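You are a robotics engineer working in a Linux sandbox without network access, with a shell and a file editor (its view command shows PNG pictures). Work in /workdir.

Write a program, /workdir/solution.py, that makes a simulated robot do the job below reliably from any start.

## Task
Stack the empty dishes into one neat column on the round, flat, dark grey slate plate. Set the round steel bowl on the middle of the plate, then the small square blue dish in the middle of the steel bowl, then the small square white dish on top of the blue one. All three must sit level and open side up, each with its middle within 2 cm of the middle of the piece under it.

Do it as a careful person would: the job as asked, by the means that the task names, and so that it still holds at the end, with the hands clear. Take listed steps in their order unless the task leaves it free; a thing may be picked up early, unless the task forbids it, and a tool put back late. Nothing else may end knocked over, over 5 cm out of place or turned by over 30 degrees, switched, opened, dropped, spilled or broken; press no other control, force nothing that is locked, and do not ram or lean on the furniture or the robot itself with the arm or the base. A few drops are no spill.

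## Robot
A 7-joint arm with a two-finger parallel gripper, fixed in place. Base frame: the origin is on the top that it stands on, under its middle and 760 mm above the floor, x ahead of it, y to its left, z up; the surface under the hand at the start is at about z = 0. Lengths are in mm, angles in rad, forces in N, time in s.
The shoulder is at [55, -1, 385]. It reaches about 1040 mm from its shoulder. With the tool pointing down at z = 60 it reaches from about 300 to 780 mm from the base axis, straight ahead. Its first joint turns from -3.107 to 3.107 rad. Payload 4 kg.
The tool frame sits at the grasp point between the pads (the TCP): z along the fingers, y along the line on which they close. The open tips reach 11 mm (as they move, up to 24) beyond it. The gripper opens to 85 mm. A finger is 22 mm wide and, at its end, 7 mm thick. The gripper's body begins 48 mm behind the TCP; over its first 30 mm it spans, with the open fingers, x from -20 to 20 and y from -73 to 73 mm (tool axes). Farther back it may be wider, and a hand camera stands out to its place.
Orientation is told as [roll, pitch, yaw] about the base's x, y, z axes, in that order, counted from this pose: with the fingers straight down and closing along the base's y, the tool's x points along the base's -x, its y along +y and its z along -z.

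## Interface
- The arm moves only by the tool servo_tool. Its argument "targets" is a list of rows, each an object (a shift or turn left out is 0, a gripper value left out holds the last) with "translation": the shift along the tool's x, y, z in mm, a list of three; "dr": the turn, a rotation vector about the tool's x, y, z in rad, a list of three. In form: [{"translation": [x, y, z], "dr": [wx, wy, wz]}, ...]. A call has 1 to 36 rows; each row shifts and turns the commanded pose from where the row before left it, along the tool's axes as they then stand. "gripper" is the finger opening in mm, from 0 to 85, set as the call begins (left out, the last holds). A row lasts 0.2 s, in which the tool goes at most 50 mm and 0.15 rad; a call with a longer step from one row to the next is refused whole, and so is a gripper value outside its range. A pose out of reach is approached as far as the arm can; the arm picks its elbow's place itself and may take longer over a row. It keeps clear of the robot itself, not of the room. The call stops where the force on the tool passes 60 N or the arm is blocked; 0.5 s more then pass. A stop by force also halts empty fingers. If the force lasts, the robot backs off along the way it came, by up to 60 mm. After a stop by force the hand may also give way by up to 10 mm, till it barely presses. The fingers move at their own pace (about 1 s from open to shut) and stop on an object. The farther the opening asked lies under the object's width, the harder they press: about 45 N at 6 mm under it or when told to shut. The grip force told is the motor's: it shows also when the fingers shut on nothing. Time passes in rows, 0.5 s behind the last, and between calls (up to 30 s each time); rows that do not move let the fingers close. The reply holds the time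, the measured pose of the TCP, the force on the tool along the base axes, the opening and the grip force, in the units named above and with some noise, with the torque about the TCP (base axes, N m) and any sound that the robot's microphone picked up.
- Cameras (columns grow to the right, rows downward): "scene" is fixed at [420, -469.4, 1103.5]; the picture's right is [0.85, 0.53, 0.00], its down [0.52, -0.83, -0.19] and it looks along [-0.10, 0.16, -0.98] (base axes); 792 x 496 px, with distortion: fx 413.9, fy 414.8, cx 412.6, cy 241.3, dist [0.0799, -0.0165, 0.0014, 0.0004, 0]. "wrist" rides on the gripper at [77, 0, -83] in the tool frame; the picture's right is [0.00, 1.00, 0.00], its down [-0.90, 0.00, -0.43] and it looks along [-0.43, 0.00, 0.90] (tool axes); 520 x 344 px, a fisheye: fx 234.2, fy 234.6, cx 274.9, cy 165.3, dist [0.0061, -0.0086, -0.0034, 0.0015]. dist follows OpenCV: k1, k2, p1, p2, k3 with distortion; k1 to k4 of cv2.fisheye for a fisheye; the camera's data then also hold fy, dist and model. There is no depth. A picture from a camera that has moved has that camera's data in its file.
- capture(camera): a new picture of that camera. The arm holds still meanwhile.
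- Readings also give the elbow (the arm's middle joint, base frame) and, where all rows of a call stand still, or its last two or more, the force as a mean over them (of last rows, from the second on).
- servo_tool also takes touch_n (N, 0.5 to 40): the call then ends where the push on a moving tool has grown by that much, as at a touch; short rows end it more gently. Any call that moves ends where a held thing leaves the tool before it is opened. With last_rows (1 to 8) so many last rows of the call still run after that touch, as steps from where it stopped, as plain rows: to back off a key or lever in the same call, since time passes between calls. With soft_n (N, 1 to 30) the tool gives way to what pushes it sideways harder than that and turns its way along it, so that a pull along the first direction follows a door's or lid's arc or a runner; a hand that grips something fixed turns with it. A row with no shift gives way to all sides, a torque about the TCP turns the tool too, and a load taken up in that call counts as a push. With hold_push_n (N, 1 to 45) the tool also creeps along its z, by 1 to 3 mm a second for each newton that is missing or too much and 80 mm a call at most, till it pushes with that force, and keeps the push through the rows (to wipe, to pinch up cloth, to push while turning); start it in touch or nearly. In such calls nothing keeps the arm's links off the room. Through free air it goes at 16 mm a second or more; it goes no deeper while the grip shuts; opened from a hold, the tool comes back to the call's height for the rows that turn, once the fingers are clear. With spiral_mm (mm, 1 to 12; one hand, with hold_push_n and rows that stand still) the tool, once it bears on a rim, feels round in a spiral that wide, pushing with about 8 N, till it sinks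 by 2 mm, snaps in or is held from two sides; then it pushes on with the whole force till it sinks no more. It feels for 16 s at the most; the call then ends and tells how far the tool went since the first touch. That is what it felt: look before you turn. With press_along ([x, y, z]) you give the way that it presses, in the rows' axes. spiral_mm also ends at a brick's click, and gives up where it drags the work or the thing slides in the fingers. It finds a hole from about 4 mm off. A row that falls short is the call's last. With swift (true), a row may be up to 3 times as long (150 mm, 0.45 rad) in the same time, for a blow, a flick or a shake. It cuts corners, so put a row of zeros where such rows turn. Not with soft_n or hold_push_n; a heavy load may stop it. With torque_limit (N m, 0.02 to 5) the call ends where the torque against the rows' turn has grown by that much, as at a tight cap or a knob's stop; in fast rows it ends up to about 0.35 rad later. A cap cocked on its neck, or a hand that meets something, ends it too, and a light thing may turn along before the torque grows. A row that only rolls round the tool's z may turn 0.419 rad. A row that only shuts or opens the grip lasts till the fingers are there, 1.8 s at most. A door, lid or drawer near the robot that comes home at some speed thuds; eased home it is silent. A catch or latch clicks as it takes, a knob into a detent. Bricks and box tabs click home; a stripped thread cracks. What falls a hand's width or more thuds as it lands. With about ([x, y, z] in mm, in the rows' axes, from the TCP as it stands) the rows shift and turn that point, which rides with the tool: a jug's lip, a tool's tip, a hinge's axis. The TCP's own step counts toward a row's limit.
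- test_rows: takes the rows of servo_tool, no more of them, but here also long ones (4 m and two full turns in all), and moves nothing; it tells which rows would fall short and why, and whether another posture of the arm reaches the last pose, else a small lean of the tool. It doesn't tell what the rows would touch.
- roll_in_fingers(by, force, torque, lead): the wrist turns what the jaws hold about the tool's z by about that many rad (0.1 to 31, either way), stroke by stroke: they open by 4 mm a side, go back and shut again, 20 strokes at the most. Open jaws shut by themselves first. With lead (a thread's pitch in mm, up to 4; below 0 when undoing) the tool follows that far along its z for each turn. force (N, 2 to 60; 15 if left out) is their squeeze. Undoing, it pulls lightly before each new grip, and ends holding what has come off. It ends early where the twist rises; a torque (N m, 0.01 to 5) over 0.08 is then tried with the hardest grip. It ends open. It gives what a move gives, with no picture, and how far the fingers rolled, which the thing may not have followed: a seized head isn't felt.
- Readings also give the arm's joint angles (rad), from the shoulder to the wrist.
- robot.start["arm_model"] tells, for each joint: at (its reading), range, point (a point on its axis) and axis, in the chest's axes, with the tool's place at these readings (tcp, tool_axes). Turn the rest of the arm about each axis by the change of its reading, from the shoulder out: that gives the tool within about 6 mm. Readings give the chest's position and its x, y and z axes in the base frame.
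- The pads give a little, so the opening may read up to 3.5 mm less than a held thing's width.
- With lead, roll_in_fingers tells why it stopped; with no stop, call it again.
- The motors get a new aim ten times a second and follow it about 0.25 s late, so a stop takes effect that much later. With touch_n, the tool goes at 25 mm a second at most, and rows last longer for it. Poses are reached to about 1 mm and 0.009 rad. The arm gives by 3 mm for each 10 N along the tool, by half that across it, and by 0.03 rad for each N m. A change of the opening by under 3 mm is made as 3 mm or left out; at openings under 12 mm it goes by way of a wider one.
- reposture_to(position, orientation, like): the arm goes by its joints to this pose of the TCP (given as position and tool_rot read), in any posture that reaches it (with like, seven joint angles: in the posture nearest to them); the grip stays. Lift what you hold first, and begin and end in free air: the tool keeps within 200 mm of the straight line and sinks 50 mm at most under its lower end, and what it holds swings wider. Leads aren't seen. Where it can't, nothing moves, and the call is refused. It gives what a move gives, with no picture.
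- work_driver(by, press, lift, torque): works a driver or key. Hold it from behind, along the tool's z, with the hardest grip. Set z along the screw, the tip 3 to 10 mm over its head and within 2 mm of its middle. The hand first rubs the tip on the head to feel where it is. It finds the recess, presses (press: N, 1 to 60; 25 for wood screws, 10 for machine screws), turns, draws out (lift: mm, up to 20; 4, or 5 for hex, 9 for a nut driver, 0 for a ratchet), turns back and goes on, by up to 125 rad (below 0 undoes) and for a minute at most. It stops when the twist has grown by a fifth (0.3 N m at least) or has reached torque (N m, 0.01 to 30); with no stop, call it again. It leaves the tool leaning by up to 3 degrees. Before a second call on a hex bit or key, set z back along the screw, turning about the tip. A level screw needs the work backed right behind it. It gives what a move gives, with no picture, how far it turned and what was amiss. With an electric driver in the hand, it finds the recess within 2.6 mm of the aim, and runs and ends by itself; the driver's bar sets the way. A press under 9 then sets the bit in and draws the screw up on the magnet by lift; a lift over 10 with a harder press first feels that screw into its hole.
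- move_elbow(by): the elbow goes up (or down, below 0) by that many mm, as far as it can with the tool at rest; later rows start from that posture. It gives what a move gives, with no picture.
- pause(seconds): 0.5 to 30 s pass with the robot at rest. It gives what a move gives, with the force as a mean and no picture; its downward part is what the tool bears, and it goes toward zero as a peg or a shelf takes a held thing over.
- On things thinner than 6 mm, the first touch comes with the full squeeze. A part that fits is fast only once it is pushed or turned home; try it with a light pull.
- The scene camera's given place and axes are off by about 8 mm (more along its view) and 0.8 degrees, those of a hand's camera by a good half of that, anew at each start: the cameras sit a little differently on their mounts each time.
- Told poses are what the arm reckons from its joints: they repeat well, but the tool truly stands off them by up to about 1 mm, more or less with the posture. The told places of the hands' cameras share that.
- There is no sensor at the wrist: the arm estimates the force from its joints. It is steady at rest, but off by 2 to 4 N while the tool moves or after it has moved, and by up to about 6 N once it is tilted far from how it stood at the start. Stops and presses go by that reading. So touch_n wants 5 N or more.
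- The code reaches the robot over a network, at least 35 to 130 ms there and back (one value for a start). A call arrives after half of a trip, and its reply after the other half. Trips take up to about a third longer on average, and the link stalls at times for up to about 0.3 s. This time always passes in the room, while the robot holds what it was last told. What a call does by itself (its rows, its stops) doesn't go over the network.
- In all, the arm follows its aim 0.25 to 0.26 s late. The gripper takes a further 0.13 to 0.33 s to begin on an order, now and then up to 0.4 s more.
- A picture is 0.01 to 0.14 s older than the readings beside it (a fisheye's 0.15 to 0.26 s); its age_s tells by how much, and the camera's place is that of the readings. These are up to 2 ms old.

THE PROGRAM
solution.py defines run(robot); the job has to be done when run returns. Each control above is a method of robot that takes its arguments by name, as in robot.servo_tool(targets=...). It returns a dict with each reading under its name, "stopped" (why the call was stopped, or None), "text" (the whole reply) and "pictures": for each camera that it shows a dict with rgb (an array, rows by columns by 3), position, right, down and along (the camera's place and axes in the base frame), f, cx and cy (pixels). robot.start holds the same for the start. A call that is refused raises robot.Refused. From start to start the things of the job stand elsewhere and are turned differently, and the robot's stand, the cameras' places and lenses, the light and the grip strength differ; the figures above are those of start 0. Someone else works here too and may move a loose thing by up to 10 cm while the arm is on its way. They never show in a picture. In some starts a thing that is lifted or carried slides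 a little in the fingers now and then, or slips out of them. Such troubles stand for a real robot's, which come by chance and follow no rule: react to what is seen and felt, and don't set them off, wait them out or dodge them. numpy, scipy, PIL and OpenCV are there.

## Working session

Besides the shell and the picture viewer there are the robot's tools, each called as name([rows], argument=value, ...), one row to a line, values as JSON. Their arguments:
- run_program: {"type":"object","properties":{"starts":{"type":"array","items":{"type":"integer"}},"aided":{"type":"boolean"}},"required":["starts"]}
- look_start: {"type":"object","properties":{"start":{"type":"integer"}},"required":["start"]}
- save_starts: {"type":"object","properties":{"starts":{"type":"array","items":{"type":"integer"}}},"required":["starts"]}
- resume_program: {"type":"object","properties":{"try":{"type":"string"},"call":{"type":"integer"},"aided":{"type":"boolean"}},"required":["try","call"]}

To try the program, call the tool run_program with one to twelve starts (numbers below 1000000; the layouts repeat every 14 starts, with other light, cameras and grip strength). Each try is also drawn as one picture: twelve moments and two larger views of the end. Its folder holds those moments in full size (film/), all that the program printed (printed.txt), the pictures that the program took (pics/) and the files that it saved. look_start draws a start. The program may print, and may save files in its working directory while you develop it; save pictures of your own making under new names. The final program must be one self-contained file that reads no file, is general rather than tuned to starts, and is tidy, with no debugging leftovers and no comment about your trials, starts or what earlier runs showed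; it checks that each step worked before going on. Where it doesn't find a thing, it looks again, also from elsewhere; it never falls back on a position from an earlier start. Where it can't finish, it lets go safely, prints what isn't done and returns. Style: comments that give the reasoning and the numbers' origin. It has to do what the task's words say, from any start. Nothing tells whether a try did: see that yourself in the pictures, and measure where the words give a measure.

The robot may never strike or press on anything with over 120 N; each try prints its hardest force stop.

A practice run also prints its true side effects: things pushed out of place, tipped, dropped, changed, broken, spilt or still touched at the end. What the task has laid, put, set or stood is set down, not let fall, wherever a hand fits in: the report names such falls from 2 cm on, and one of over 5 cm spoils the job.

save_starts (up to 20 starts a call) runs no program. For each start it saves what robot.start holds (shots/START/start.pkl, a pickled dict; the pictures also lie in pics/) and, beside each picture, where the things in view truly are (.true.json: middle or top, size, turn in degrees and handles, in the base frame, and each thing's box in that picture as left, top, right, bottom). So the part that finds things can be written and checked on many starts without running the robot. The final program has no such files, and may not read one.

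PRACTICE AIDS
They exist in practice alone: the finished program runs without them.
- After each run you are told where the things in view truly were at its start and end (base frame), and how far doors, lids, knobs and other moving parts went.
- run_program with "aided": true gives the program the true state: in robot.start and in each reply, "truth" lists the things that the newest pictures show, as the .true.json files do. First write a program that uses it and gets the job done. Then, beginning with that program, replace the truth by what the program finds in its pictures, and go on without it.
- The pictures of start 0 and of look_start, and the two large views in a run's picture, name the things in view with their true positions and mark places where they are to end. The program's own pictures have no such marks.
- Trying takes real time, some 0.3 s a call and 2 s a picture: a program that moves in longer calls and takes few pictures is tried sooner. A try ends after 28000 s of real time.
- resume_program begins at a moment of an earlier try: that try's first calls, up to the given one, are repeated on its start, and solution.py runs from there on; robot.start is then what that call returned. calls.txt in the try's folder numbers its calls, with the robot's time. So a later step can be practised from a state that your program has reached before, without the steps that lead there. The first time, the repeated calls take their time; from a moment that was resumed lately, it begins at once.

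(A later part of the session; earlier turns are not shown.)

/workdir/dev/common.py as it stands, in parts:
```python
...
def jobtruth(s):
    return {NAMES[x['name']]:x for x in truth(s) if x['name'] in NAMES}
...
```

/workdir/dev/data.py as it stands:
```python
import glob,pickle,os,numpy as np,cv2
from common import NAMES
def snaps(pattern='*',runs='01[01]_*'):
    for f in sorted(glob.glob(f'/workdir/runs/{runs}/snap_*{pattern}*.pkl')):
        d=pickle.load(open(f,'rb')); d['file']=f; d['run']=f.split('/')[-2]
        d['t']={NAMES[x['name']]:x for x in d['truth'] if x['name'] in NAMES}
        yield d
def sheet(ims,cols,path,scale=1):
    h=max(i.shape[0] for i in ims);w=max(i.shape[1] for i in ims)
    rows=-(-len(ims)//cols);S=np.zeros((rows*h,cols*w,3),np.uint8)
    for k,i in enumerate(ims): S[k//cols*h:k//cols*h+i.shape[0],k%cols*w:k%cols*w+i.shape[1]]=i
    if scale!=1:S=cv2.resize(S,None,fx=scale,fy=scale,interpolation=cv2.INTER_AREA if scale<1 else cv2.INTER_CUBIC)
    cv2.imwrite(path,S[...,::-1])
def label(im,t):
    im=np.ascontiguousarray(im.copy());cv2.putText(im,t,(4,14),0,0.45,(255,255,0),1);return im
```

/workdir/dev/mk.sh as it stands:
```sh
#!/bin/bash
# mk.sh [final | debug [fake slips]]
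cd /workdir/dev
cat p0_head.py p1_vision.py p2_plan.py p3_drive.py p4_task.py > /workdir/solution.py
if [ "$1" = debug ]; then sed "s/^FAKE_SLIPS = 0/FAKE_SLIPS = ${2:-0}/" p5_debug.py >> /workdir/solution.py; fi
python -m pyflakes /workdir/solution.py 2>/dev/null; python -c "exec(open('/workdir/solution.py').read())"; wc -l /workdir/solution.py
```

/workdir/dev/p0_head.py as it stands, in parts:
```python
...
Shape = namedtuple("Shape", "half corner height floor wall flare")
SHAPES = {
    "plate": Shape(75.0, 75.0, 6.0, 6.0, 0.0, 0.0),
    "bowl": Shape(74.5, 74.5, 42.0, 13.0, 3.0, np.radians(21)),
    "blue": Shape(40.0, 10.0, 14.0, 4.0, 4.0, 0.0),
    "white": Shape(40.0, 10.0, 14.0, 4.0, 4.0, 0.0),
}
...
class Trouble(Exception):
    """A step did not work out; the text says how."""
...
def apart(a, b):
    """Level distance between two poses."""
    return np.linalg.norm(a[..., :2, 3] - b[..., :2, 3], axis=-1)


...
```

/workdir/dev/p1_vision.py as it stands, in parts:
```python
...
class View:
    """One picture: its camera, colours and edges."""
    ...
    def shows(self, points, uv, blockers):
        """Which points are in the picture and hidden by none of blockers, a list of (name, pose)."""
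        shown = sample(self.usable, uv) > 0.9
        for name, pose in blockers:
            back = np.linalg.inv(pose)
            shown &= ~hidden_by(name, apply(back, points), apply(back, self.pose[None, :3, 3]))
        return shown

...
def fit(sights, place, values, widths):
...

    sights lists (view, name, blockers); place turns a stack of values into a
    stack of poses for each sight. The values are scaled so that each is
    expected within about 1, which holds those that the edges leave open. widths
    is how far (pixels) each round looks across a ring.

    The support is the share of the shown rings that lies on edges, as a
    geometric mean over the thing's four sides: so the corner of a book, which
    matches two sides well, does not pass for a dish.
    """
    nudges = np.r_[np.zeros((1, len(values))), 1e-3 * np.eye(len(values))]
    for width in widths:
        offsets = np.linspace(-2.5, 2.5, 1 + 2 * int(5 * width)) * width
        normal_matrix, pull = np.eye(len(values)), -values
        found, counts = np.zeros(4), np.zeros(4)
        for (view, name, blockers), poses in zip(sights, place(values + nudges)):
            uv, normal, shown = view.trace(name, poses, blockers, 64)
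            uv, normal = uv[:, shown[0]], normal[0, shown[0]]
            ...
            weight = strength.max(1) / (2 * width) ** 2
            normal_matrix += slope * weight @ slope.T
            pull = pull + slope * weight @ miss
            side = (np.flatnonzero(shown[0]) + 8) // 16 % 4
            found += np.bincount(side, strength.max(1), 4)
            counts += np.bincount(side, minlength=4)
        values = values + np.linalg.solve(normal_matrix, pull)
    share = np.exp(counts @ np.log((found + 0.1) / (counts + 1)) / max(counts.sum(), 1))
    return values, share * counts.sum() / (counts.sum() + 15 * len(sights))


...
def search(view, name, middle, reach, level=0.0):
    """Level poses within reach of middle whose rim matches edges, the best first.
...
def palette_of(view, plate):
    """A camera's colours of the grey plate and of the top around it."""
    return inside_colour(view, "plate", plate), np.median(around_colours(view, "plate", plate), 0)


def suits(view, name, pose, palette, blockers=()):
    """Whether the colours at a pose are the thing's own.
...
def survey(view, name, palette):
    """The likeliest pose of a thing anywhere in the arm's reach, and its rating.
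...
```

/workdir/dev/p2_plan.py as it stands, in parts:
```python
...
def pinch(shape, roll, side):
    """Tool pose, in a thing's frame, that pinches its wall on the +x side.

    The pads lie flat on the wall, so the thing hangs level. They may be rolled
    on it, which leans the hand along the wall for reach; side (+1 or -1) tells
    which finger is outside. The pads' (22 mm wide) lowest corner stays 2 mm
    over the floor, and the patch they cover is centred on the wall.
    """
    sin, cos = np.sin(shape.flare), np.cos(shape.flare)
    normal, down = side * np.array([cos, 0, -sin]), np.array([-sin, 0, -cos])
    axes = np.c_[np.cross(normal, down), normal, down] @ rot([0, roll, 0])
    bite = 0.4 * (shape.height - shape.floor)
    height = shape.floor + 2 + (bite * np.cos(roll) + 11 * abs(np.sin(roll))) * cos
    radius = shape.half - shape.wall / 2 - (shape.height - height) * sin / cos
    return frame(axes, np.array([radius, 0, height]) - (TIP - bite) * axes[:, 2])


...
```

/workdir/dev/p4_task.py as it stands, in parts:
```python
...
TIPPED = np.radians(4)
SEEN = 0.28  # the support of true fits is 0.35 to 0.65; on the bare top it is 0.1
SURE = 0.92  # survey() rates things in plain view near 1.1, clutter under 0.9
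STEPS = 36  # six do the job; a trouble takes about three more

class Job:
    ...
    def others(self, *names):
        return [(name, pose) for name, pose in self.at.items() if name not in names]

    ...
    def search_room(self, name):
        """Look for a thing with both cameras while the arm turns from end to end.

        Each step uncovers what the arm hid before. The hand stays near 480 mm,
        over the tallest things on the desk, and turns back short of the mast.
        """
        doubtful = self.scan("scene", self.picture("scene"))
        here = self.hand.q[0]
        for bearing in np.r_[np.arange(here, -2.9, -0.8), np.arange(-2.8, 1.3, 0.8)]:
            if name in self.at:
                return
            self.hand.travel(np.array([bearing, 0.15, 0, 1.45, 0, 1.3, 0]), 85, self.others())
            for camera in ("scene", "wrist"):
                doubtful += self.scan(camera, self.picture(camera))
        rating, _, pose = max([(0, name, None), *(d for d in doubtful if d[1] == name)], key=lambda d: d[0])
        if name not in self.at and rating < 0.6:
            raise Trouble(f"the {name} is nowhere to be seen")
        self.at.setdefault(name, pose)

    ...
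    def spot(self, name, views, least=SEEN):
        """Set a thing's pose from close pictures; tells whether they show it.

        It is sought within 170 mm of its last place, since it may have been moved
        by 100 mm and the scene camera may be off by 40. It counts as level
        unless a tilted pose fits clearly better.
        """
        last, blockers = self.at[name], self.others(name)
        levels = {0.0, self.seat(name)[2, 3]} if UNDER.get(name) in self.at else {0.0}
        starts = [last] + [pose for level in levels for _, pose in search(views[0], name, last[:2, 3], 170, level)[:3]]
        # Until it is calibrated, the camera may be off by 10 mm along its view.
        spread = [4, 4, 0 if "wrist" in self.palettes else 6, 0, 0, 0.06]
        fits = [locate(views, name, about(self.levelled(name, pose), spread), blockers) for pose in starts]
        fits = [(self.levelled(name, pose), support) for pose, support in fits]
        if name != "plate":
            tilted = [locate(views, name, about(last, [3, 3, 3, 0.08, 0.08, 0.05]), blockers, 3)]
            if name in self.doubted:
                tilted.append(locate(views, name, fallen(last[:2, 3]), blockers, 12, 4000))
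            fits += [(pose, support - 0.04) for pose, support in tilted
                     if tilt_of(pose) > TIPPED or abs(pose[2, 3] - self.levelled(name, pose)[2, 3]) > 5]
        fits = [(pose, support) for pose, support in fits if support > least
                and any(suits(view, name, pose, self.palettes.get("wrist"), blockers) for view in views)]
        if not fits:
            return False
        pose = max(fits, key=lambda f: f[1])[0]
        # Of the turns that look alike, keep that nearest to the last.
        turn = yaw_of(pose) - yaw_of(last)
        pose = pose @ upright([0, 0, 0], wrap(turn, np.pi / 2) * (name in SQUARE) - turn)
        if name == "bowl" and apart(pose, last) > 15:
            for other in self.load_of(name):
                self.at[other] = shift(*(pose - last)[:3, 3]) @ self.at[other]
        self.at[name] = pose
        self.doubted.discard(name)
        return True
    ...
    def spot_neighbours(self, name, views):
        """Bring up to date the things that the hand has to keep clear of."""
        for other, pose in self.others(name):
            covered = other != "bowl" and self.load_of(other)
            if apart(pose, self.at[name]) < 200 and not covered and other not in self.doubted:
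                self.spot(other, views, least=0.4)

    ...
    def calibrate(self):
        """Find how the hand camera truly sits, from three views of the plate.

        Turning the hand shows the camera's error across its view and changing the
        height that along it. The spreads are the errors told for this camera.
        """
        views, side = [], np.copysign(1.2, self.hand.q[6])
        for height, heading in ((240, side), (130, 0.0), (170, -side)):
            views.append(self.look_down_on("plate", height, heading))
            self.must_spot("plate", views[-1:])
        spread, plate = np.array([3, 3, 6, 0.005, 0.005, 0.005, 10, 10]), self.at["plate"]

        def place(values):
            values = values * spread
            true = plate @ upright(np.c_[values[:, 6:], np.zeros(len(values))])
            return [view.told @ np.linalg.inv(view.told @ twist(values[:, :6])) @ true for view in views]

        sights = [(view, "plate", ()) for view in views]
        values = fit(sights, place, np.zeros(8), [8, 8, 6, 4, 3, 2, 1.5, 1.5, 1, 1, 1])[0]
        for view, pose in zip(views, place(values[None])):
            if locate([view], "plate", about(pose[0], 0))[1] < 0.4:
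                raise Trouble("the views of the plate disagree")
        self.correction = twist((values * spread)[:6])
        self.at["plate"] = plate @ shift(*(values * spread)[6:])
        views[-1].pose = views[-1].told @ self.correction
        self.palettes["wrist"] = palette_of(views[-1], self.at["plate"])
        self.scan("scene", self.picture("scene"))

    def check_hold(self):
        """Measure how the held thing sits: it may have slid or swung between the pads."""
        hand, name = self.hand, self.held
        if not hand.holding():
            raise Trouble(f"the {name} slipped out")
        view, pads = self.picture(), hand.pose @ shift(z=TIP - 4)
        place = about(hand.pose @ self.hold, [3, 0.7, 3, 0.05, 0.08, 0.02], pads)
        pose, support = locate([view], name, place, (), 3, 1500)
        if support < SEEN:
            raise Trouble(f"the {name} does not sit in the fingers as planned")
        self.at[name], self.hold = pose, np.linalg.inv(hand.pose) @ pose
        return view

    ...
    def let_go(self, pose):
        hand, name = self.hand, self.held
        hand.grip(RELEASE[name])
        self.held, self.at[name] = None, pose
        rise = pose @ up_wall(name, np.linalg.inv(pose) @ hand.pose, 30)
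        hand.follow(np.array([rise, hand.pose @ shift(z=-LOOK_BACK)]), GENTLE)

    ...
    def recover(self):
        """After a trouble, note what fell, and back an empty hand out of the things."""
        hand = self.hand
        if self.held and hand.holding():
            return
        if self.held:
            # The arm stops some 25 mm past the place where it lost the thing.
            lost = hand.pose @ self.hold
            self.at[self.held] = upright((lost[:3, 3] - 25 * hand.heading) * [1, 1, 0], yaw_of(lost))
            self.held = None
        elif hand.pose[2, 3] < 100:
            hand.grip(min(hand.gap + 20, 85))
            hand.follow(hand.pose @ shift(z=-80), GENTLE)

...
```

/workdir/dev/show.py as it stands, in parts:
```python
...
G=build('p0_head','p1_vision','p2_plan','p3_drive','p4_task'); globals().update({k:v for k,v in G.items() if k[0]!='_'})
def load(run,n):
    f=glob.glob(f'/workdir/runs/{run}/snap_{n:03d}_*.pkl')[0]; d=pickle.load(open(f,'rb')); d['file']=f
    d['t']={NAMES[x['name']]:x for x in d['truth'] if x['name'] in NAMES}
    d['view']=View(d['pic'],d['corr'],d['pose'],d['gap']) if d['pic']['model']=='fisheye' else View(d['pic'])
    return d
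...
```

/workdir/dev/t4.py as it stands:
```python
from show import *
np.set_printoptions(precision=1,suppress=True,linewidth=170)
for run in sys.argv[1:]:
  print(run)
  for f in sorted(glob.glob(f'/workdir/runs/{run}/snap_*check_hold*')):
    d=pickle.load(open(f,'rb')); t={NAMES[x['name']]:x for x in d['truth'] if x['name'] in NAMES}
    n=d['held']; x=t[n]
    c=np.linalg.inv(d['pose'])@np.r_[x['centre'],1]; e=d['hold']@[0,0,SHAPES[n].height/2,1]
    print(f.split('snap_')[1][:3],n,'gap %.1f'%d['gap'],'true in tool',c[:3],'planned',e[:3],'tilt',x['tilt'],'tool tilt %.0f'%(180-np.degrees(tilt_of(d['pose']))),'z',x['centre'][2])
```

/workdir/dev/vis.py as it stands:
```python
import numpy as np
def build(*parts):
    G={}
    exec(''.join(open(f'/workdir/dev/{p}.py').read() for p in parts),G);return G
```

View /tmp/s.png

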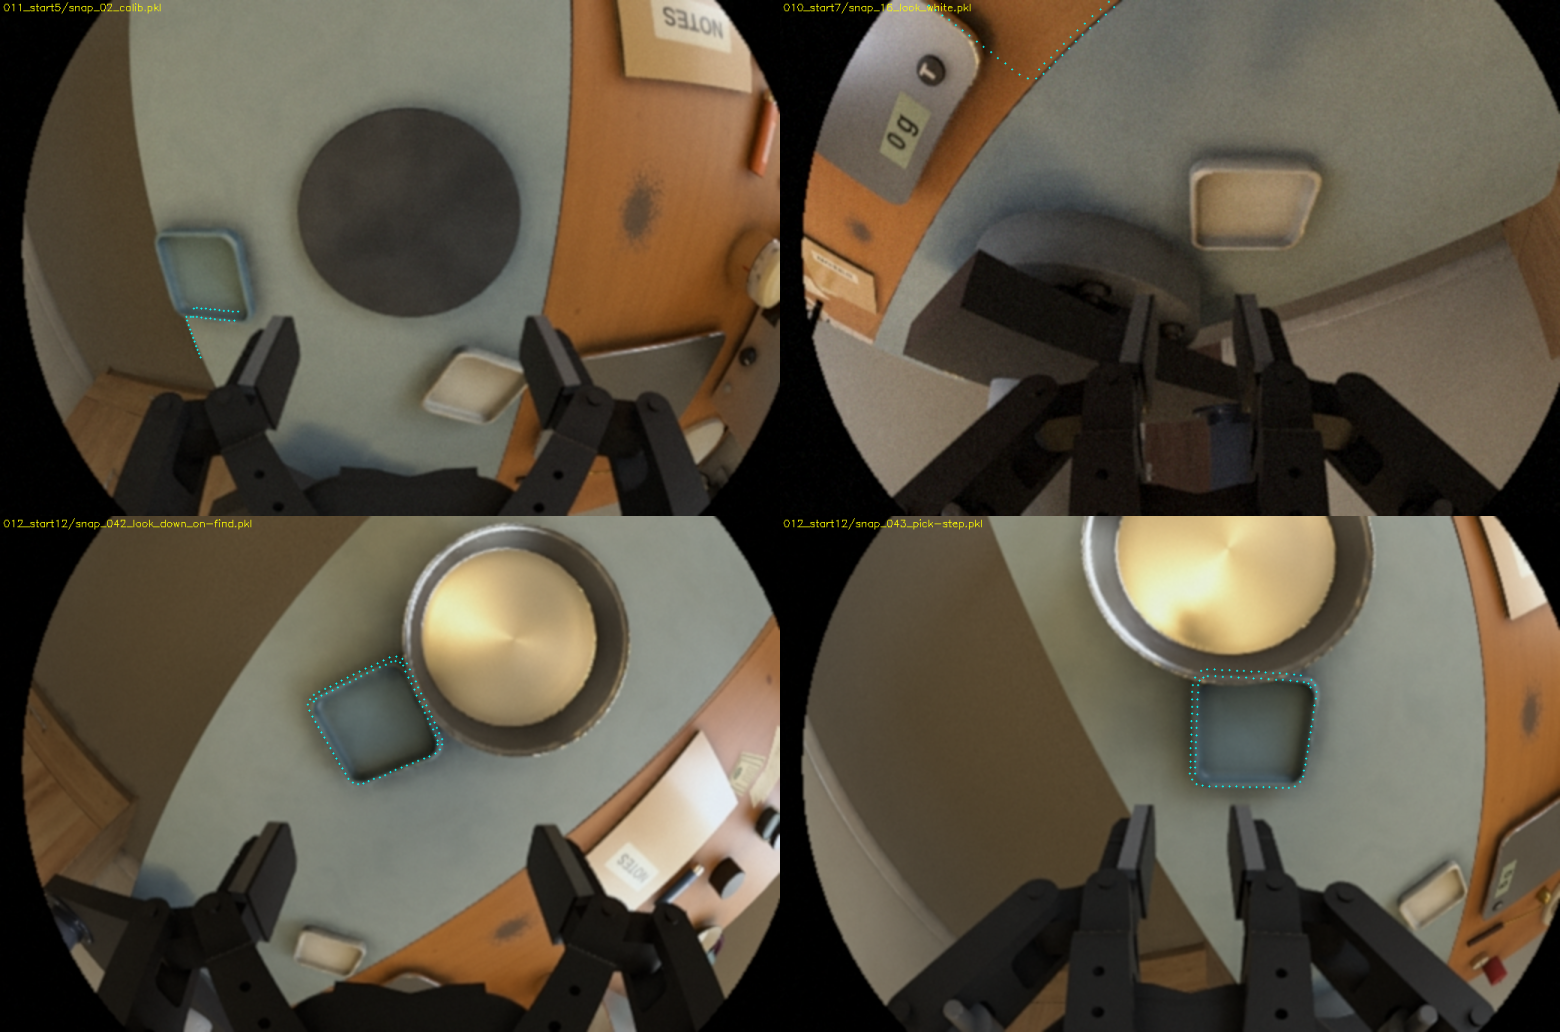

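```bash
cd /workdir/dev; python - <<'E'
def sub(f,*pairs):
    s=open(f).read()
    for a,b in pairs:
        assert s.count(a)==1,(f,a,s.count(a))
        s=s.replace(a,b)
    open(f,'w').write(s)
sub('p1_vision.py',("+ 15 * len(sights))","+ 30 * len(sights))"),
("""matches two sides well, does not pass for a dish.
""","""matches two sides well, does not pass for a dish. It is less where little shows.
"""))
sub('p0_head.py',("Shape(74.5, 74.5, 42.0, 13.0,","Shape(74.5, 74.5, 42.0, 14.0,"))
sub('p2_plan.py',("""stays 2 mm
    over the floor, and the patch they cover is centred on the wall.""","""comes within
    0.6 mm of the floor, since a low wall offers little to hold, and the patch
    they cover is centred on the wall."""),("height = shape.floor + 2 +","height = shape.floor + 0.6 +"))
sub('p4_task.py',
("SEEN = 0.28  # the support of true fits is 0.35 to 0.65; on the bare top it is 0.1","SEEN = 0.22  # the support of true fits is 0.25 to 0.55; on the bare top it is 0.1"),
("STEPS = 36  # six do the job; a trouble takes about three more","STEPS = 90  # six do the job; a trouble takes about three more"),
("""        fits = [(pose, support) for pose, support in fits if support > least
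                and any(suits(view, name, pose, self.palettes.get("wrist"), blockers) for view in views)]
        if not fits:
            return False
        pose = max(fits, key=lambda f: f[1])[0]
""","""        best = least, None
        for pose, support in fits:
            # A thing is most likely still where it was. Elsewhere its colour has
            # to suit too, but not the bowl's: from close by it mirrors the hand.
            if apart(pose, last) < 15 and name not in self.doubted:
                support += 0.06
            elif name != "bowl" and not any(suits(view, name, pose, palette, blockers) for view in views):
                continue
            best = max(best, (support, pose), key=lambda b: b[0])
        pose = best[1]
        if pose is None:
            return False
"""),
("last, blockers = self.at[name], self.others(name)","last, blockers, palette = self.at[name], self.others(name), self.palettes.get(\"wrist\")"),
("spread = [4, 4, 0 if \"wrist\" in self.palettes else 6, 0, 0, 0.06]","spread = [4, 4, 0 if palette else 6, 0, 0, 0.06]"),
("least=0.4)","least=0.36)"),
("[1] < 0.4:","[1] < 0.33:"),
("[3, 0.7, 3, 0.05, 0.08, 0.02]","[3, 0.7, 3, 0.025, 0.035, 0.015]"),
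("if support < SEEN:\n            raise Trouble(f\"the {name} does not sit","if support < 0.6 * SEEN:\n            raise Trouble(f\"the {name} does not sit"),
("        self.held, self.at[name] = None, pose\n","        self.held, self.at[name] = None, pose\n        self.doubted.discard(name)\n"),
("            self.held = None\n        elif","            self.held, self.troubles = None, 0\n        elif"),
)
E
cat > sv.py <<'E'
from show import *
from common import *
import multiprocessing as mp
def one(s):
    st=pickle.load(open(f'/workdir/shots/{s}/start.pkl','rb')); v=View(st['pictures']['scene']); T=jobtruth(s); out=[];pal=None
    for name in SHAPES:
        P,r=survey(v,name,pal)
        if name=='plate': pal=palette_of(v,P)
        e=np.linalg.norm(P[:2,3]-T[name]['centre'][:2]) if name in T and P is not None else 999
        out.append((name,s,round(float(r),2),round(float(e))))
    return out
if __name__=='__main__':
    R=sum(mp.Pool(2).map(one,range(80)),[])
    for n in SHAPES:
        print(n,'true',sorted([(r,s,e) for k,s,r,e in R if k==n and e<55])[:7],'\n   false',sorted([(r,s,e) for k,s,r,e in R if k==n and e>=55])[::-1][:7])
E
cat common.py | head -30; time OMP_NUM_THREADS=1 python sv.py
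```

```text
import numpy as np, cv2, pickle, json
def load(s): return pickle.load(open(f'/workdir/shots/{s}/start.pkl','rb'))
def truth(s,cam='scene'):
    t=json.load(open(f'/workdir/shots/{s}/pics/000_{cam}.true.json'))
    return t['things']
NAMES={'steel parts dish':'bowl','slate candle plate':'plate','nozzle dish':'blue','pin dish':'white'}
def jobtruth(s):
    return {NAMES[x['name']]:x for x in truth(s) if x['name'] in NAMES}
def project(p,P):
    P=np.asarray(P,float)
    d=P-np.asarray(p['position'])
    x=d@np.asarray(p['right']);y=d@np.asarray(p['down']);z=d@np.asarray(p['along'])
    k=p['dist']
    if p['model']=='fisheye':
        r=np.hypot(x,y);th=np.arctan2(r,z);t2=th*th
        s=th*(1+t2*(k[0]+t2*(k[1]+t2*(k[2]+t2*k[3]))))/np.maximum(r,1e-9)
        u,v=x*s,y*s
    else:
        x=x/z;y=y/z;r2=x*x+y*y;g=1+r2*(k[0]+r2*(k[1]+r2*k[4]))
        u=x*g+2*k[2]*x*y+k[3]*(r2+2*x*x);v=y*g+k[2]*(r2+2*y*y)+2*k[3]*x*y
    return np.stack([p['cx']+p['f']*u,p['cy']+p['fy']*v],-1)
def ortho(p,c,half,z,res=1.0):
    g=np.arange(-half,half,res)
    X,Y=np.meshgrid(c[0]+g,c[1]-g)
    uv=project(p,np.stack([X,Y,np.full_like(X,z)],-1)).astype(np.float32)
    return cv2.remap(p['rgb'],uv[...,0],uv[...,1],cv2.INTER_CUBIC)
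plate true [(0.77, 77, 8), (1.02, 7, 29), (1.1, 27, 7), (1.14, 56, 7), (1.19, 17, 2), (1.19, 38, 11), (1.22, 31, 18)] 
   false []
bowl true [(0.89, 4, 23), (0.92, 18, 12), (0.93, 3, 7), (0.93, 42, 22), (0.95, 14, 21), (0.96, 2, 38), (0.97, 63, 13)] 
   false [(0.45, 21, 180)]
blue true [(0.8, 36, 28), (0.9, 38, 8), (0.93, 50, 16), (0.94, 10, 3), (0.96, 66, 23), (0.97, 15, 10), (0.97, 27, 6)] 
   false []
white true [(0.63, 49, 6), (0.68, 77, 13), (0.98, 32, 16), (0.99, 4, 14), (1.01, 75, 25), (1.02, 60, 15), (1.05, 44, 17)] 
   false [(0.59, 79, 857), (0.39, 35, 367)]
real	4m59.217s
user	8m51.891s
sys	0m30.699s
```

```bash
cd /workdir/dev; grep -n "SEEN =\|SURE =\|STEPS =\|0.06$\|30 \* len" p1_vision.py p4_task.py; cat > sv2.py <<'E'
from show import *
import show
from common import jobtruth
import multiprocessing as mp, functools
def one(s):
    st=pickle.load(open(f'/workdir/shots/{s}/start.pkl','rb')); v=View(st['pictures']['scene']); T=jobtruth(s); out=[]
    cache={k:search(v,k,[0,0],1150) for k in ('plate','bowl','blue')}; cache['white']=cache['blue']
    G['search']=lambda view,name,m,r: cache[name]
    pal=palette_of(v,survey(v,'plate',None)[0])
    for name in SHAPES:
        G['search']=lambda view,n,m,r: [c for c in cache[n] if n not in T or np.linalg.norm(c[1][:2,3]-T[n]['centre'][:2])>60]
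        P,r=survey(v,name,pal)
        out.append((name,s,round(float(r),2),None if P is None else P[:2,3].round().tolist()))
    return out
if __name__=='__main__':
    R=sum(mp.Pool(2).map(one,range(80)),[])
    for n in SHAPES: print(n,sorted([(r,s,e) for k,s,r,e in R if k==n])[::-1][:6])
E
time OMP_NUM_THREADS=1 python sv2.py
```

```text
p1_vision.py:189:    return values, share * counts.sum() / (counts.sum() + 30 * len(sights))
p4_task.py:13:SEEN = 0.22  # the support of true fits is 0.25 to 0.55; on the bare top it is 0.1
p4_task.py:14:SURE = 0.92  # survey() rates things in plain view near 1.1, clutter under 0.9
p4_task.py:15:STEPS = 90  # six do the job; a trouble takes about three more
p4_task.py:142:                support += 0.06
plate [(0.68, 65, [-326.0, -9.0]), (0.65, 26, [57.0, -361.0]), (0.6, 36, [-533.0, -470.0]), (0.58, 79, [-282.0, 0.0]), (0.58, 4, [-310.0, -420.0]), (0.55, 59, [635.0, 784.0])]
bowl [(0.62, 16, [335.0, -236.0]), (0.58, 46, [571.0, 74.0]), (0.58, 34, [319.0, 78.0]), (0.56, 62, [342.0, 82.0]), (0.55, 67, [202.0, 319.0]), (0.55, 65, [-695.0, -196.0])]
blue [(0.81, 65, [-637.0, -269.0]), (0.78, 75, [240.0, -701.0]), (0.76, 0, [-631.0, -295.0]), (0.72, 49, [-477.0, -613.0]), (0.72, 19, [189.0, -633.0]), (0.71, 9, [-617.0, -298.0])]
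white [(0.68, 77, [402.0, -791.0]), (0.68, 26, [424.0, -590.0]), (0.68, 19, [245.0, -560.0]), (0.66, 7, [815.0, -165.0]), (0.65, 25, [542.0, -425.0]), (0.65, 23, [-10.0, -965.0])]
real	2m52.318s
user	5m7.815s
sys	0m17.875s
```

```bash
cd /workdir/dev; sed -i 's/^SURE = .*/SURE = 0.85  # survey() rates things in plain view near 1.05, clutter up to 0.8/; s/rating < 0.6:/rating < 0.7:/' p4_task.py; ./mk.sh debug
```

```text
1344 /workdir/solution.py
```

run_program(starts=[1,12,35,77], aided=true)

```text
start 1: the program ran to its end; ended at 139 s after 78 calls; force stops 0; side effects: none; picture: runs/013_start1/film.png
truly, at the start (base frame, mm): steel parts dish middle [622.0, 675.0, 21.0], turned 80.0 degrees; slate candle plate middle [442.0, 367.0, 3.0], turned 21.0 degrees; nozzle dish middle [223.0, 257.0, 7.0], turned -36.0 degrees; parts dish top [622.0, 675.0, 14.0], turned 80.0 degrees; pin dish middle [262.0, 127.0, 7.0], turned -65.0 degrees
truly, at the end (base frame, mm): steel parts dish middle [441.0, 368.0, 27.0], turned 109.0 degrees; slate candle plate middle [442.0, 367.0, 3.0], turned 21.0 degrees; nozzle dish middle [439.0, 365.0, 27.0], turned -67.0 degrees; parts dish top [441.0, 368.0, 20.0], turned 109.0 degrees; pin dish middle [439.0, 364.0, 41.0], turned -66.0 degrees; kraft notebook middle [671.0, 243.0, 4.0], turned 142.0 degrees; gift voucher middle [792.0, 309.0, 1.0], its own corners [[770.0, 335.0, 2.0], [756.0, 297.0, 1.0], [805.0, 280.0, 1.0], [835.0, 323.0, 1.0]], 100% lying open; gift voucher middle [794.0, 314.0, 0.0], its own corners [[771.0, 340.0, 1.0], [758.0, 299.0, 1.0], [807.0, 285.0, 0.0], [838.0, 332.0, 1.0]], 100% lying open; pocket lighter middle [740.0, 151.0, 7.0], turned -39.0 degrees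; pocket lighter middle [668.0, 75.0, 7.0], turned -57.0 degrees; spark wheel middle [702.0, 94.0, 7.0], turned to 0.0 degrees (shut 0.0, open 360.0); dial middle [594.0, -28.0, 48.0], turned to 0.0 degrees (shut 0.0, open 355.0)
truly, parts that move: dial turns from 0 (shut) to 355 (open) degrees: 0 at the start, 0 to 0 on the way, 0 at the end; spark wheel turns from 0 (shut) to 360 (open) degrees: 0 at the start, 0 to 0 on the way, 0 at the end; kitchen scale tare button slides from 0 (shut) to 2 (open) mm: -0 at the start, -0 to -0 on the way, -0 at the end; ultrasonic bath timer knob turns from 0 (shut) to 270 (open) degrees: 0 at the start, 0 to 0 on the way, 0 at the end; ultrasonic bath power button slides from 0 (shut) to 2 (open) mm: -0 at the start, -0 to -0 on the way, -0 at the end; desk fan speed dial turns from 0 (shut) to 120 (open) degrees: 0 at the start, 0 to 0 on the way, 0 at the end
  reposture [ 1.2  0.9  0.8  1.5 -0.7  1.  -0.7] [ 0.8  0.8  0.   1.5 -0.   0.8 -1.2]
  #24 spot bowl True 2 true [441.0, 368.0, 27.0] tilt 0 err [0.1 0.2 0. ] yaw 0 tilt 0
  #24 spot white True 2 true [439.0, 364.0, 41.0] tilt 0 err [0.2 0.5 0. ] yaw -0 tilt 0
Done: bowl, blue dish and white dish are stacked on the plate.
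END [('bowl', [441.0, 368.0, 27.0], 0), ('plate', [442.0, 367.0, 3.0], 0), ('blue', [439.0, 365.0, 27.0], 0), ('white', [439.0, 364.0, 41.0], 0)] cpu 48

start 12: the program ran to its end; ended at 185 s after 101 calls; force stops 0; side effects: none; picture: runs/013_start12/film.png
truly, at the start (base frame, mm): steel parts dish middle [650.0, 614.0, 21.0], turned 111.0 degrees; slate candle plate middle [465.0, 433.0, 3.0], turned 93.0 degrees; nozzle dish middle [346.0, 286.0, 7.0], turned 29.0 degrees; parts dish top [650.0, 614.0, 14.0], turned 111.0 degrees; pin dish middle [285.0, 86.0, 7.0], turned 156.0 degrees
truly, at the end (base frame, mm): steel parts dish middle [467.0, 432.0, 27.0], turned 93.0 degrees; slate candle plate middle [465.0, 433.0, 3.0], turned 93.0 degrees; nozzle dish middle [463.0, 437.0, 27.0], turned 29.0 degrees; parts dish top [467.0, 432.0, 20.0], turned 93.0 degrees; pin dish middle [463.0, 436.0, 41.0], turned 119.0 degrees; kraft notebook middle [671.0, 243.0, 4.0], turned 142.0 degrees; gift voucher middle [792.0, 309.0, 1.0], its own corners [[770.0, 335.0, 2.0], [756.0, 297.0, 1.0], [805.0, 280.0, 1.0], [835.0, 323.0, 1.0]], 100% lying open; gift voucher middle [794.0, 314.0, 0.0], its own corners [[771.0, 340.0, 1.0], [758.0, 299.0, 1.0], [807.0, 284.0, 0.0], [838.0, 332.0, 1.0]], 100% lying open; spark wheel middle [766.0, 179.0, 7.0], turned to 0.0 degrees (shut 0.0, open 360.0); pocket lighter middle [740.0, 151.0, 7.0], turned -39.0 degrees; pocket lighter middle [668.0, 75.0, 7.0], turned -57.0 degrees
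truly, parts that move: spark wheel turns from 0 (shut) to 360 (open) degrees: 0 at the start, 0 to 0 on the way, 0 at the end; torch button slides from 0 (shut) to 2 (open) mm: -0 at the start, -0 to -0 on the way, -0 at the end; ring box lid turns from 0 (shut) to 100 (open) degrees: -0 at the start, -0 to -0 on the way, -0 at the end; kitchen scale tare button slides from 0 (shut) to 2 (open) mm: -0 at the start, -0 to -0 on the way, -0 at the end; dial turns from 0 (shut) to 355 (open) degrees: 0 at the start, 0 to 0 on the way, 0 at the end; spark wheel turns from 0 (shut) to 360 (open) degrees: 0 at the start, 0 to 0 on the way, 0 at the end; spark wheel turns from 0 (shut) to 360 (open) degrees: 0 at the start, 0 to 0 on the way, 0 at the end; ultrasonic bath timer knob turns from 0 (shut) to 270 (open) degrees: 0 at the start, 0 to 0 on the way, 0 at the end
  reposture [ 1.1  1.   0.7  1.3 -0.6  1.1 -0.8] [ 0.8  0.9  0.   1.2 -0.   1.  -1.2]
Trouble: stopped in row 7: the held thing left the tool; the commanded pose is now the measured one
  #9 spot plate True 2 true [465.0, 433.0, 3.0] tilt 0 err [0.1 0.8 0. ] yaw -0 tilt 0
  #9 spot bowl True 2 true [609.0, 573.0, 21.0] tilt 0 err [ 1.7 -0.4  0. ] yaw -0 tilt 0
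  #23 spot white True 1 true [285.0, 86.0, 7.0] tilt 0 err [ 3.1  3.5 -0. ] yaw -1 tilt 0
  #24 spot white True 1 true [285.0, 86.0, 7.0] tilt 0 err [2.6 3.3 0. ] yaw -0 tilt 0
Trouble: the arm fell short of a pose
  #30 spot bowl True 2 true [467.0, 432.0, 27.0] tilt 0 err [0.5 0.7 0. ] yaw -0 tilt 0
  #30 spot white True 2 true [463.0, 436.0, 41.0] tilt 0 err [ 1.2 -0.1  0. ] yaw -0 tilt 0
Done: bowl, blue dish and white dish are stacked on the plate.
END [('bowl', [467.0, 432.0, 27.0], 0), ('plate', [465.0, 433.0, 3.0], 0), ('blue', [463.0, 437.0, 27.0], 0), ('white', [463.0, 436.0, 41.0], 0)] cpu 74

start 35: the program ran to its end; ended at 478 s after 216 calls; force stops 0; side effects: none; picture: runs/013_start35/film.png
truly, at the start (base frame, mm): steel parts dish middle [733.0, 14.0, 21.0], turned -114.0 degrees; slate candle plate middle [413.0, 18.0, 3.0], turned -165.0 degrees; nozzle dish middle [203.0, 27.0, 7.0], turned 156.0 degrees; parts dish top [733.0, 14.0, 14.0], turned -114.0 degrees; pin dish middle [-183.0, -6.0, 7.0], turned -37.0 degrees
truly, at the end (base frame, mm): steel parts dish middle [413.0, 17.0, 27.0], turned -78.0 degrees; slate candle plate middle [413.0, 18.0, 3.0], turned -165.0 degrees; nozzle dish middle [416.0, 18.0, 27.0], turned 143.0 degrees; parts dish top [413.0, 17.0, 20.0], turned -78.0 degrees; pin dish middle [415.0, 18.0, 41.0], turned 54.0 degrees; kraft notebook middle [346.0, -253.0, 4.0], turned 97.0 degrees; gift voucher middle [483.0, -289.0, 0.0], its own corners [[486.0, -255.0, 1.0], [447.0, -274.0, 1.0], [472.0, -320.0, 0.0], [528.0, -308.0, 1.0]], 100% lying open; gift voucher middle [478.0, -292.0, 1.0], its own corners [[482.0, -258.0, 2.0], [444.0, -274.0, 1.0], [467.0, -321.0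, 1.0], [519.0, -313.0, 1.0]], 100% lying open; parking ticket middle [509.0, -349.0, 1.0], its own corners [[536.0, -329.0, 2.0], [481.0, -327.0, 1.0], [483.0, -368.0, 1.0], [535.0, -371.0, 2.0]], 100% lying open; spark wheel middle [368.0, -365.0, 7.0], turned to 0.0 degrees (shut 0.0, open 360.0); till receipt middle [561.0, -336.0, 0.0], its own corners [[563.0, -283.0, 0.0], [521.0, -326.0, 0.0], [558.0, -385.0, 0.0], [604.0, -351.0, 1.0]], 100% lying open; till receipt middle [529.0, -350.0, 1.0], its own corners [[556.0, -321.0, 3.0], [497.0, -325.0, 0.0], [505.0, -384.0, 0.0], [557.0, -369.0, 2.0]], 100% lying open; pocket lighter middle [330.0, -367.0, 7.0], turned -84.0 degrees
truly, parts that move: spark wheel turns from 0 (shut) to 360 (open) degrees: 0 at the start, 0 to 0 on the way, 0 at the end; spark wheel turns from 0 (shut) to 360 (open) degrees: 0 at the start, 0 to 0 on the way, 0 at the end; spark wheel turns from 0 (shut) to 360 (open) degrees: 0 at the start, 0 to 0 on the way, 0 at the end; kitchen scale tare button slides from 0 (shut) to 2 (open) mm: -0 at the start, -0 to -0 on the way, -0 at the end; dial turns from 0 (shut) to 355 (open) degrees: 0 at the start, 0 to 0 on the way, 0 at the end; ring box lid turns from 0 (shut) to 100 (open) degrees: -0 at the start, -0 to -0 on the way, -0 at the end; torch button slides from 0 (shut) to 2 (open) mm: -0 at the start, -0 to -0 on the way, -0 at the end; desk fan vanes turns from 0 (shut) to 180 (open) degrees: 0 at the start, 0 to 0 on the way, 0 at the end
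  #1 spot plate True 1 true [413.0, 18.0, 3.0] tilt 0 err [ 4.2 -9.6 -0. ] yaw -0 tilt 0
  #2 spot plate True 1 true [413.0, 18.0, 3.0] tilt 0 err [-6.9 -6.8  0. ] yaw -0 tilt 0
  reposture [ 0.7  0.7  1.   2.2 -0.8  0.7 -0.3] [ 0.   0.5 -0.   2.2  0.   0.5 -1.2]
  #3 spot plate True 1 true [413.0, 18.0, 3.0] tilt 0 err [-7.4  4.4 -0. ] yaw -0 tilt 0
  reposture [ 0.3  0.9 -0.7  2.2  0.8  1.  -0.4] [0.8 0.7 0.1 2.2 0.2 0.7 0.3]
  reposture [-0.5  0.2  0.9  1.5 -0.2  1.3  0.2] [-1.2  0.1  0.   1.4  0.   1.3  0. ]
  reposture [-2.2  0.2  0.8  1.5 -0.2  1.3  0.1] [-2.8  0.1  0.   1.4  0.   1.3  0. ]
  searched room white true [-183.0, -6.0, 7.0] tilt 0 err [ 0.7  1.6 -0. ] yaw 1 tilt 0
Trouble: stopped in row 8: the held thing left the tool; the commanded pose is now the measured one
  #36 spot white True 2 true [-159.0, -56.0, 7.0] tilt 0 err [-1.9  0.6 -0. ] yaw 1 tilt 0
Trouble: stopped in row 4: the held thing left the tool; the commanded pose is now the measured one
  #40 spot white True 2 true [-159.0, -56.0, 7.0] tilt 0 err [-1.1  0.5 -0. ] yaw 0 tilt 0
Trouble: stopped in row 10: the held thing left the tool; the commanded pose is now the measured one
  #45 spot white True 2 true [-214.0, -99.0, 7.0] tilt 0 err [1.3 0.2 0. ] yaw 0 tilt 0
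Trouble: stopped in row 6: the held thing left the tool; the commanded pose is now the measured one
  #50 spot white True 2 true [-200.0, -110.0, 7.0] tilt 0 err [-1.1  1.2  0. ] yaw 1 tilt 0
Trouble: stopped in row 4: the held thing left the tool; the commanded pose is now the measured one
  #54 spot white True 2 true [-197.0, -111.0, 7.0] tilt 0 err [-1.2  0.9  0. ] yaw 0 tilt 0
Trouble: stopped in row 6: the held thing left the tool; the commanded pose is now the measured one
  #59 spot white True 2 true [149.0, -252.0, 7.0] tilt 0 err [ 0.3 -1.2 -0. ] yaw 0 tilt 0
  reposture [-0.4  0.7 -0.7  2.1  0.7  0.6 -0. ] [ 0.   0.5 -0.   2.2  0.   0.4  0.7]
  #67 spot bowl True 2 true [413.0, 17.0, 27.0] tilt 0 err [ 1.2 -0.5 -0. ] yaw 0 tilt 0
  #67 spot white True 2 true [415.0, 18.0, 41.0] tilt 0 err [2.5 1.2 0. ] yaw 0 tilt 0
Done: bowl, blue dish and white dish are stacked on the plate.
END [('bowl', [413.0, 17.0, 27.0], 0), ('plate', [413.0, 18.0, 3.0], 0), ('blue', [416.0, 18.0, 27.0], 0), ('white', [415.0, 18.0, 41.0], 0)] cpu 199

start 77: the program ran to its end; ended at 214 s after 113 calls; force stops 0; side effects: none; picture: runs/013_start77/film.png
truly, at the start (base frame, mm): steel parts dish middle [733.0, 14.0, 21.0], turned -114.0 degrees; slate candle plate middle [413.0, 18.0, 3.0], turned -165.0 degrees; nozzle dish middle [203.0, 27.0, 7.0], turned 156.0 degrees; parts dish top [733.0, 14.0, 14.0], turned -114.0 degrees; pin dish middle [-183.0, -6.0, 7.0], turned -37.0 degrees; torch tail cap middle [634.0, -317.0, 112.0], turned 90.0 degrees
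truly, at the end (base frame, mm): steel parts dish middle [413.0, 19.0, 27.0], turned -88.0 degrees; slate candle plate middle [413.0, 18.0, 3.0], turned -165.0 degrees; nozzle dish middle [414.0, 19.0, 27.0], turned 141.0 degrees; parts dish top [413.0, 19.0, 20.0], turned -88.0 degrees; pin dish middle [416.0, 17.0, 41.0], turned 142.0 degrees; kraft notebook middle [346.0, -253.0, 4.0], turned 97.0 degrees; gift voucher middle [483.0, -289.0, 0.0], its own corners [[486.0, -255.0, 1.0], [447.0, -274.0, 1.0], [472.0, -320.0, 0.0], [528.0, -308.0, 1.0]], 100% lying open; gift voucher middle [478.0, -292.0, 1.0], its own corners [[482.0, -258.0, 2.0], [444.0, -274.0, 1.0], [467.0, -321.0, 1.0], [519.0, -313.0, 1.0]], 100% lying open; torch tail cap middle [634.0, -317.0, 112.0], turned 90.0 degrees; parking ticket middle [509.0, -349.0, 1.0], its own corners [[536.0, -329.0, 2.0], [481.0, -327.0, 1.0], [483.0, -368.0, 1.0], [535.0, -371.0, 2.0]], 100% lying open; pocket torch middle [634.0, -317.0, 52.0], turned 90.0 degrees; spark wheel middle [368.0, -365.0, 7.0], turned to 0.0 degrees (shut 0.0, open 360.0); till receipt middle [561.0, -336.0, 0.0], its own corners [[563.0, -283.0, 0.0], [521.0, -326.0, 0.0], [558.0, -385.0, 0.0], [604.0, -351.0, 1.0]], 100% lying open; till receipt middle [529.0, -350.0, 1.0], its own corners [[556.0, -321.0, 3.0], [497.0, -325.0, 0.0], [505.0, -384.0, 0.0], [557.0, -369.0, 2.0]], 100% lying open; pocket lighter middle [330.0, -367.0, 7.0], turned -84.0 degrees
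truly, parts that move: spark wheel turns from 0 (shut) to 360 (open) degrees: 0 at the start, 0 to 0 on the way, 0 at the end; spark wheel turns from 0 (shut) to 360 (open) degrees: 0 at the start, 0 to 0 on the way, 0 at the end; spark wheel turns from 0 (shut) to 360 (open) degrees: 0 at the start, 0 to 0 on the way, 0 at the end; ring box lid turns from 0 (shut) to 100 (open) degrees: -0 at the start, -0 to -0 on the way, -0 at the end; kitchen scale tare button slides from 0 (shut) to 2 (open) mm: -0 at the start, -0 to -0 on the way, -0 at the end; dial turns from 0 (shut) to 355 (open) degrees: 0 at the start, 0 to 0 on the way, 0 at the end; torch button slides from 0 (shut) to 2 (open) mm: -0 at the start, -0 to -0 on the way, -0 at the end; desk fan vanes turns from 0 (shut) to 180 (open) degrees: 0 at the start, 0 to 0 on the way, 0 at the end
  searched room plate true [413.0, 18.0, 3.0] tilt 0 err [-2.9  7.  -0. ] yaw -0 tilt 0
  #4 spot plate True 1 true [413.0, 18.0, 3.0] tilt 0 err [7.2 0.6 0. ] yaw -0 tilt 0
  #5 spot plate True 1 true [413.0, 18.0, 3.0] tilt 0 err [ 3.3  5.5 -0. ] yaw -0 tilt 0
  reposture [-0.5  0.7 -0.8  2.1  0.8  0.7  0.5] [ 0.1  0.5 -0.   2.1  0.   0.5  1.2]
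  #6 spot plate True 1 true [413.0, 18.0, 3.0] tilt 0 err [-2.3  4.4  0. ] yaw -0 tilt 0
  reposture [-1.4  0.2  1.   1.5 -0.2  1.3  0.2] [-2.2  0.1  0.   1.4  0.   1.3  0. ]
  searched room white true [-183.0, -6.0, 7.0] tilt 0 err [ 0.9 -0.4  0. ] yaw 1 tilt 0
  #38 spot white True 1 true [416.0, 17.0, 41.0] tilt 0 err [3.  3.3 0. ] yaw -0 tilt 0
  reposture [-0.4  0.7 -0.7  2.1  0.7  0.6 -0. ] [ 0.1  0.6 -0.   2.1  0.   0.4  0.7]
  #40 spot bowl True 2 true [413.0, 19.0, 27.0] tilt 0 err [0.7 0.6 0. ] yaw 0 tilt 0
  #40 spot white True 2 true [416.0, 17.0, 41.0] tilt 0 err [3.2 2.4 0. ] yaw -0 tilt 0
Done: bowl, blue dish and white dish are stacked on the plate.
END [('bowl', [413.0, 19.0, 27.0], 0), ('plate', [413.0, 18.0, 3.0], 0), ('blue', [414.0, 19.0, 27.0], 0), ('white', [416.0, 17.0, 41.0], 0)] cpu 79
```

```bash
cd /workdir/dev; ls ../runs/013_start12 | sed -n 26,40p; tail -22 ../runs/013_start12/calls.txt | tr '\n' ';'; python t4.py 013_start12 013_start35; python show.py 013_start12:26,27,28,29
```

```text
snap_021_check_hold-new.pkl
snap_022_set_down-step.pkl
snap_023_pick-step.pkl
snap_024_pick-step.pkl
snap_025_pick-step.pkl
snap_026_check_hold-new.pkl
snap_027_check_hold-new.pkl
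snap_028_check_hold-new.pkl
snap_029_look_down_on-step.pkl
snap_030_look_down_on-step.pkl
solution.py
80 149.8 s servo_tool;81 149.8 s capture;82 153.0 s servo_tool;83 156.6 s servo_tool;84 158.1 s servo_tool;85 159.5 s servo_tool;86 159.5 s capture;87 159.9 s test_rows;88 165.5 s servo_tool;89 165.5 s capture;90 171.3 s servo_tool;91 171.3 s capture;92 172.7 s servo_tool;93 174.9 s servo_tool;94 176.0 s servo_tool;95 177.9 s servo_tool;96 177.9 s test_rows;97 181.1 s servo_tool;98 181.1 s capture;99 181.2 s test_rows;100 184.8 s servo_tool;101 184.8 s capture;013_start12
007 bowl gap 3.3 true in tool [ -3.4 -61.4  39.8] planned [  0.  -61.4  40.1] tilt 1 tool tilt 21 z 40.0
012 bowl gap 4.8 true in tool [-2.1 60.8 39.8] planned [-1.1 60.9 40.1] tilt 0 tool tilt 21 z 39.0
013 bowl gap 3.9 true in tool [-1.6 60.3 40.8] planned [-2.3 60.7 38.7] tilt 3 tool tilt 20 z 49.0
014 bowl gap 3.9 true in tool [-2.4 60.2 40.8] planned [-2.1 60.8 39.5] tilt 1 tool tilt 21 z 41.0
019 blue gap 3.9 true in tool [ -0.6 -38.3  21.9] planned [  0.1 -37.9  21.6] tilt 0 tool tilt 1 z 25.0
020 blue gap 3.9 true in tool [ -1.3 -38.1  21.1] planned [  0.8 -38.   21.5] tilt 0 tool tilt 0 z 76.0
021 blue gap 3.9 true in tool [ -1.2 -38.8  20.9] planned [  1.1 -38.3  20.5] tilt 1 tool tilt 1 z 43.0
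026 white gap 3.9 true in tool [  0.6 -37.7  24.9] planned [  1.8 -38.1  24.7] tilt 0 tool tilt 20 z 25.0
027 white gap 3.9 true in tool [  1.6 -38.8  29.8] planned [  3.5 -38.   24. ] tilt 4 tool tilt 19 z 72.0
028 white gap 3.9 true in tool [  2.6 -38.5  29.8] planned [  4.5 -37.8  27.3] tilt 1 tool tilt 22 z 56.0
013_start35
008 bowl gap 4.8 true in tool [ -2.4 -60.6  39.6] planned [ -0.7 -60.2  40.4] tilt 1 tool tilt 21 z 39.0
009 bowl gap 3.1 true in tool [ -2.7 -60.8  41.7] planned [ -1.7 -60.   39.4] tilt 3 tool tilt 21 z 50.0
010 bowl gap 3.1 true in tool [ -2.2 -60.7  41.7] planned [ -2.7 -60.2  40.6] tilt 1 tool tilt 21 z 42.0
015 blue gap 3.9 true in tool [  2.  -38.2  26.4] planned [  2.8 -38.4  26.4] tilt 0 tool tilt 30 z 25.0
016 blue gap 3.9 true in tool [  2. -38.  27.] planned [ -0.2 -38.1  28. ] tilt 1 tool tilt 30 z 76.0
017 blue gap 3.9 true in tool [  2.2 -37.5  27. ] planned [ -1.  -38.   28.5] tilt 1 tool tilt 30 z 43.0
034 white gap 3.9 true in tool [ 2.8 38.  25.9] planned [ 3.5 38.2 25.8] tilt 0 tool tilt 30 z 25.0
043 white gap 3.9 true in tool [  2.1 -37.9  24.8] planned [  2.4 -38.   24.4] tilt 0 tool tilt 20 z 25.0
048 white gap 3.9 true in tool [ 1.7 37.7 24.3] planned [ 1.5 38.4 24.6] tilt 0 tool tilt 20 z 25.0
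057 white gap 3.9 true in tool [ 1.2 37.8 25.1] planned [ 2.1 38.  25.1] tilt 0 tool tilt 20 z 25.0
062 white gap 3.9 true in tool [ -1.1 -38.6  23.6] planned [ -0.3 -38.5  23.7] tilt 0 tool tilt 10 z 26.0
063 white gap 3.9 true in tool [ -1.7 -38.   23.7] planned [ -0.4 -38.4  23.7] tilt 1 tool tilt 10 z 76.0
064 white gap 3.9 true in tool [ -1.4 -38.   23.8] planned [  0.  -38.1  23.5] tilt 1 tool tilt 10 z 57.0
```

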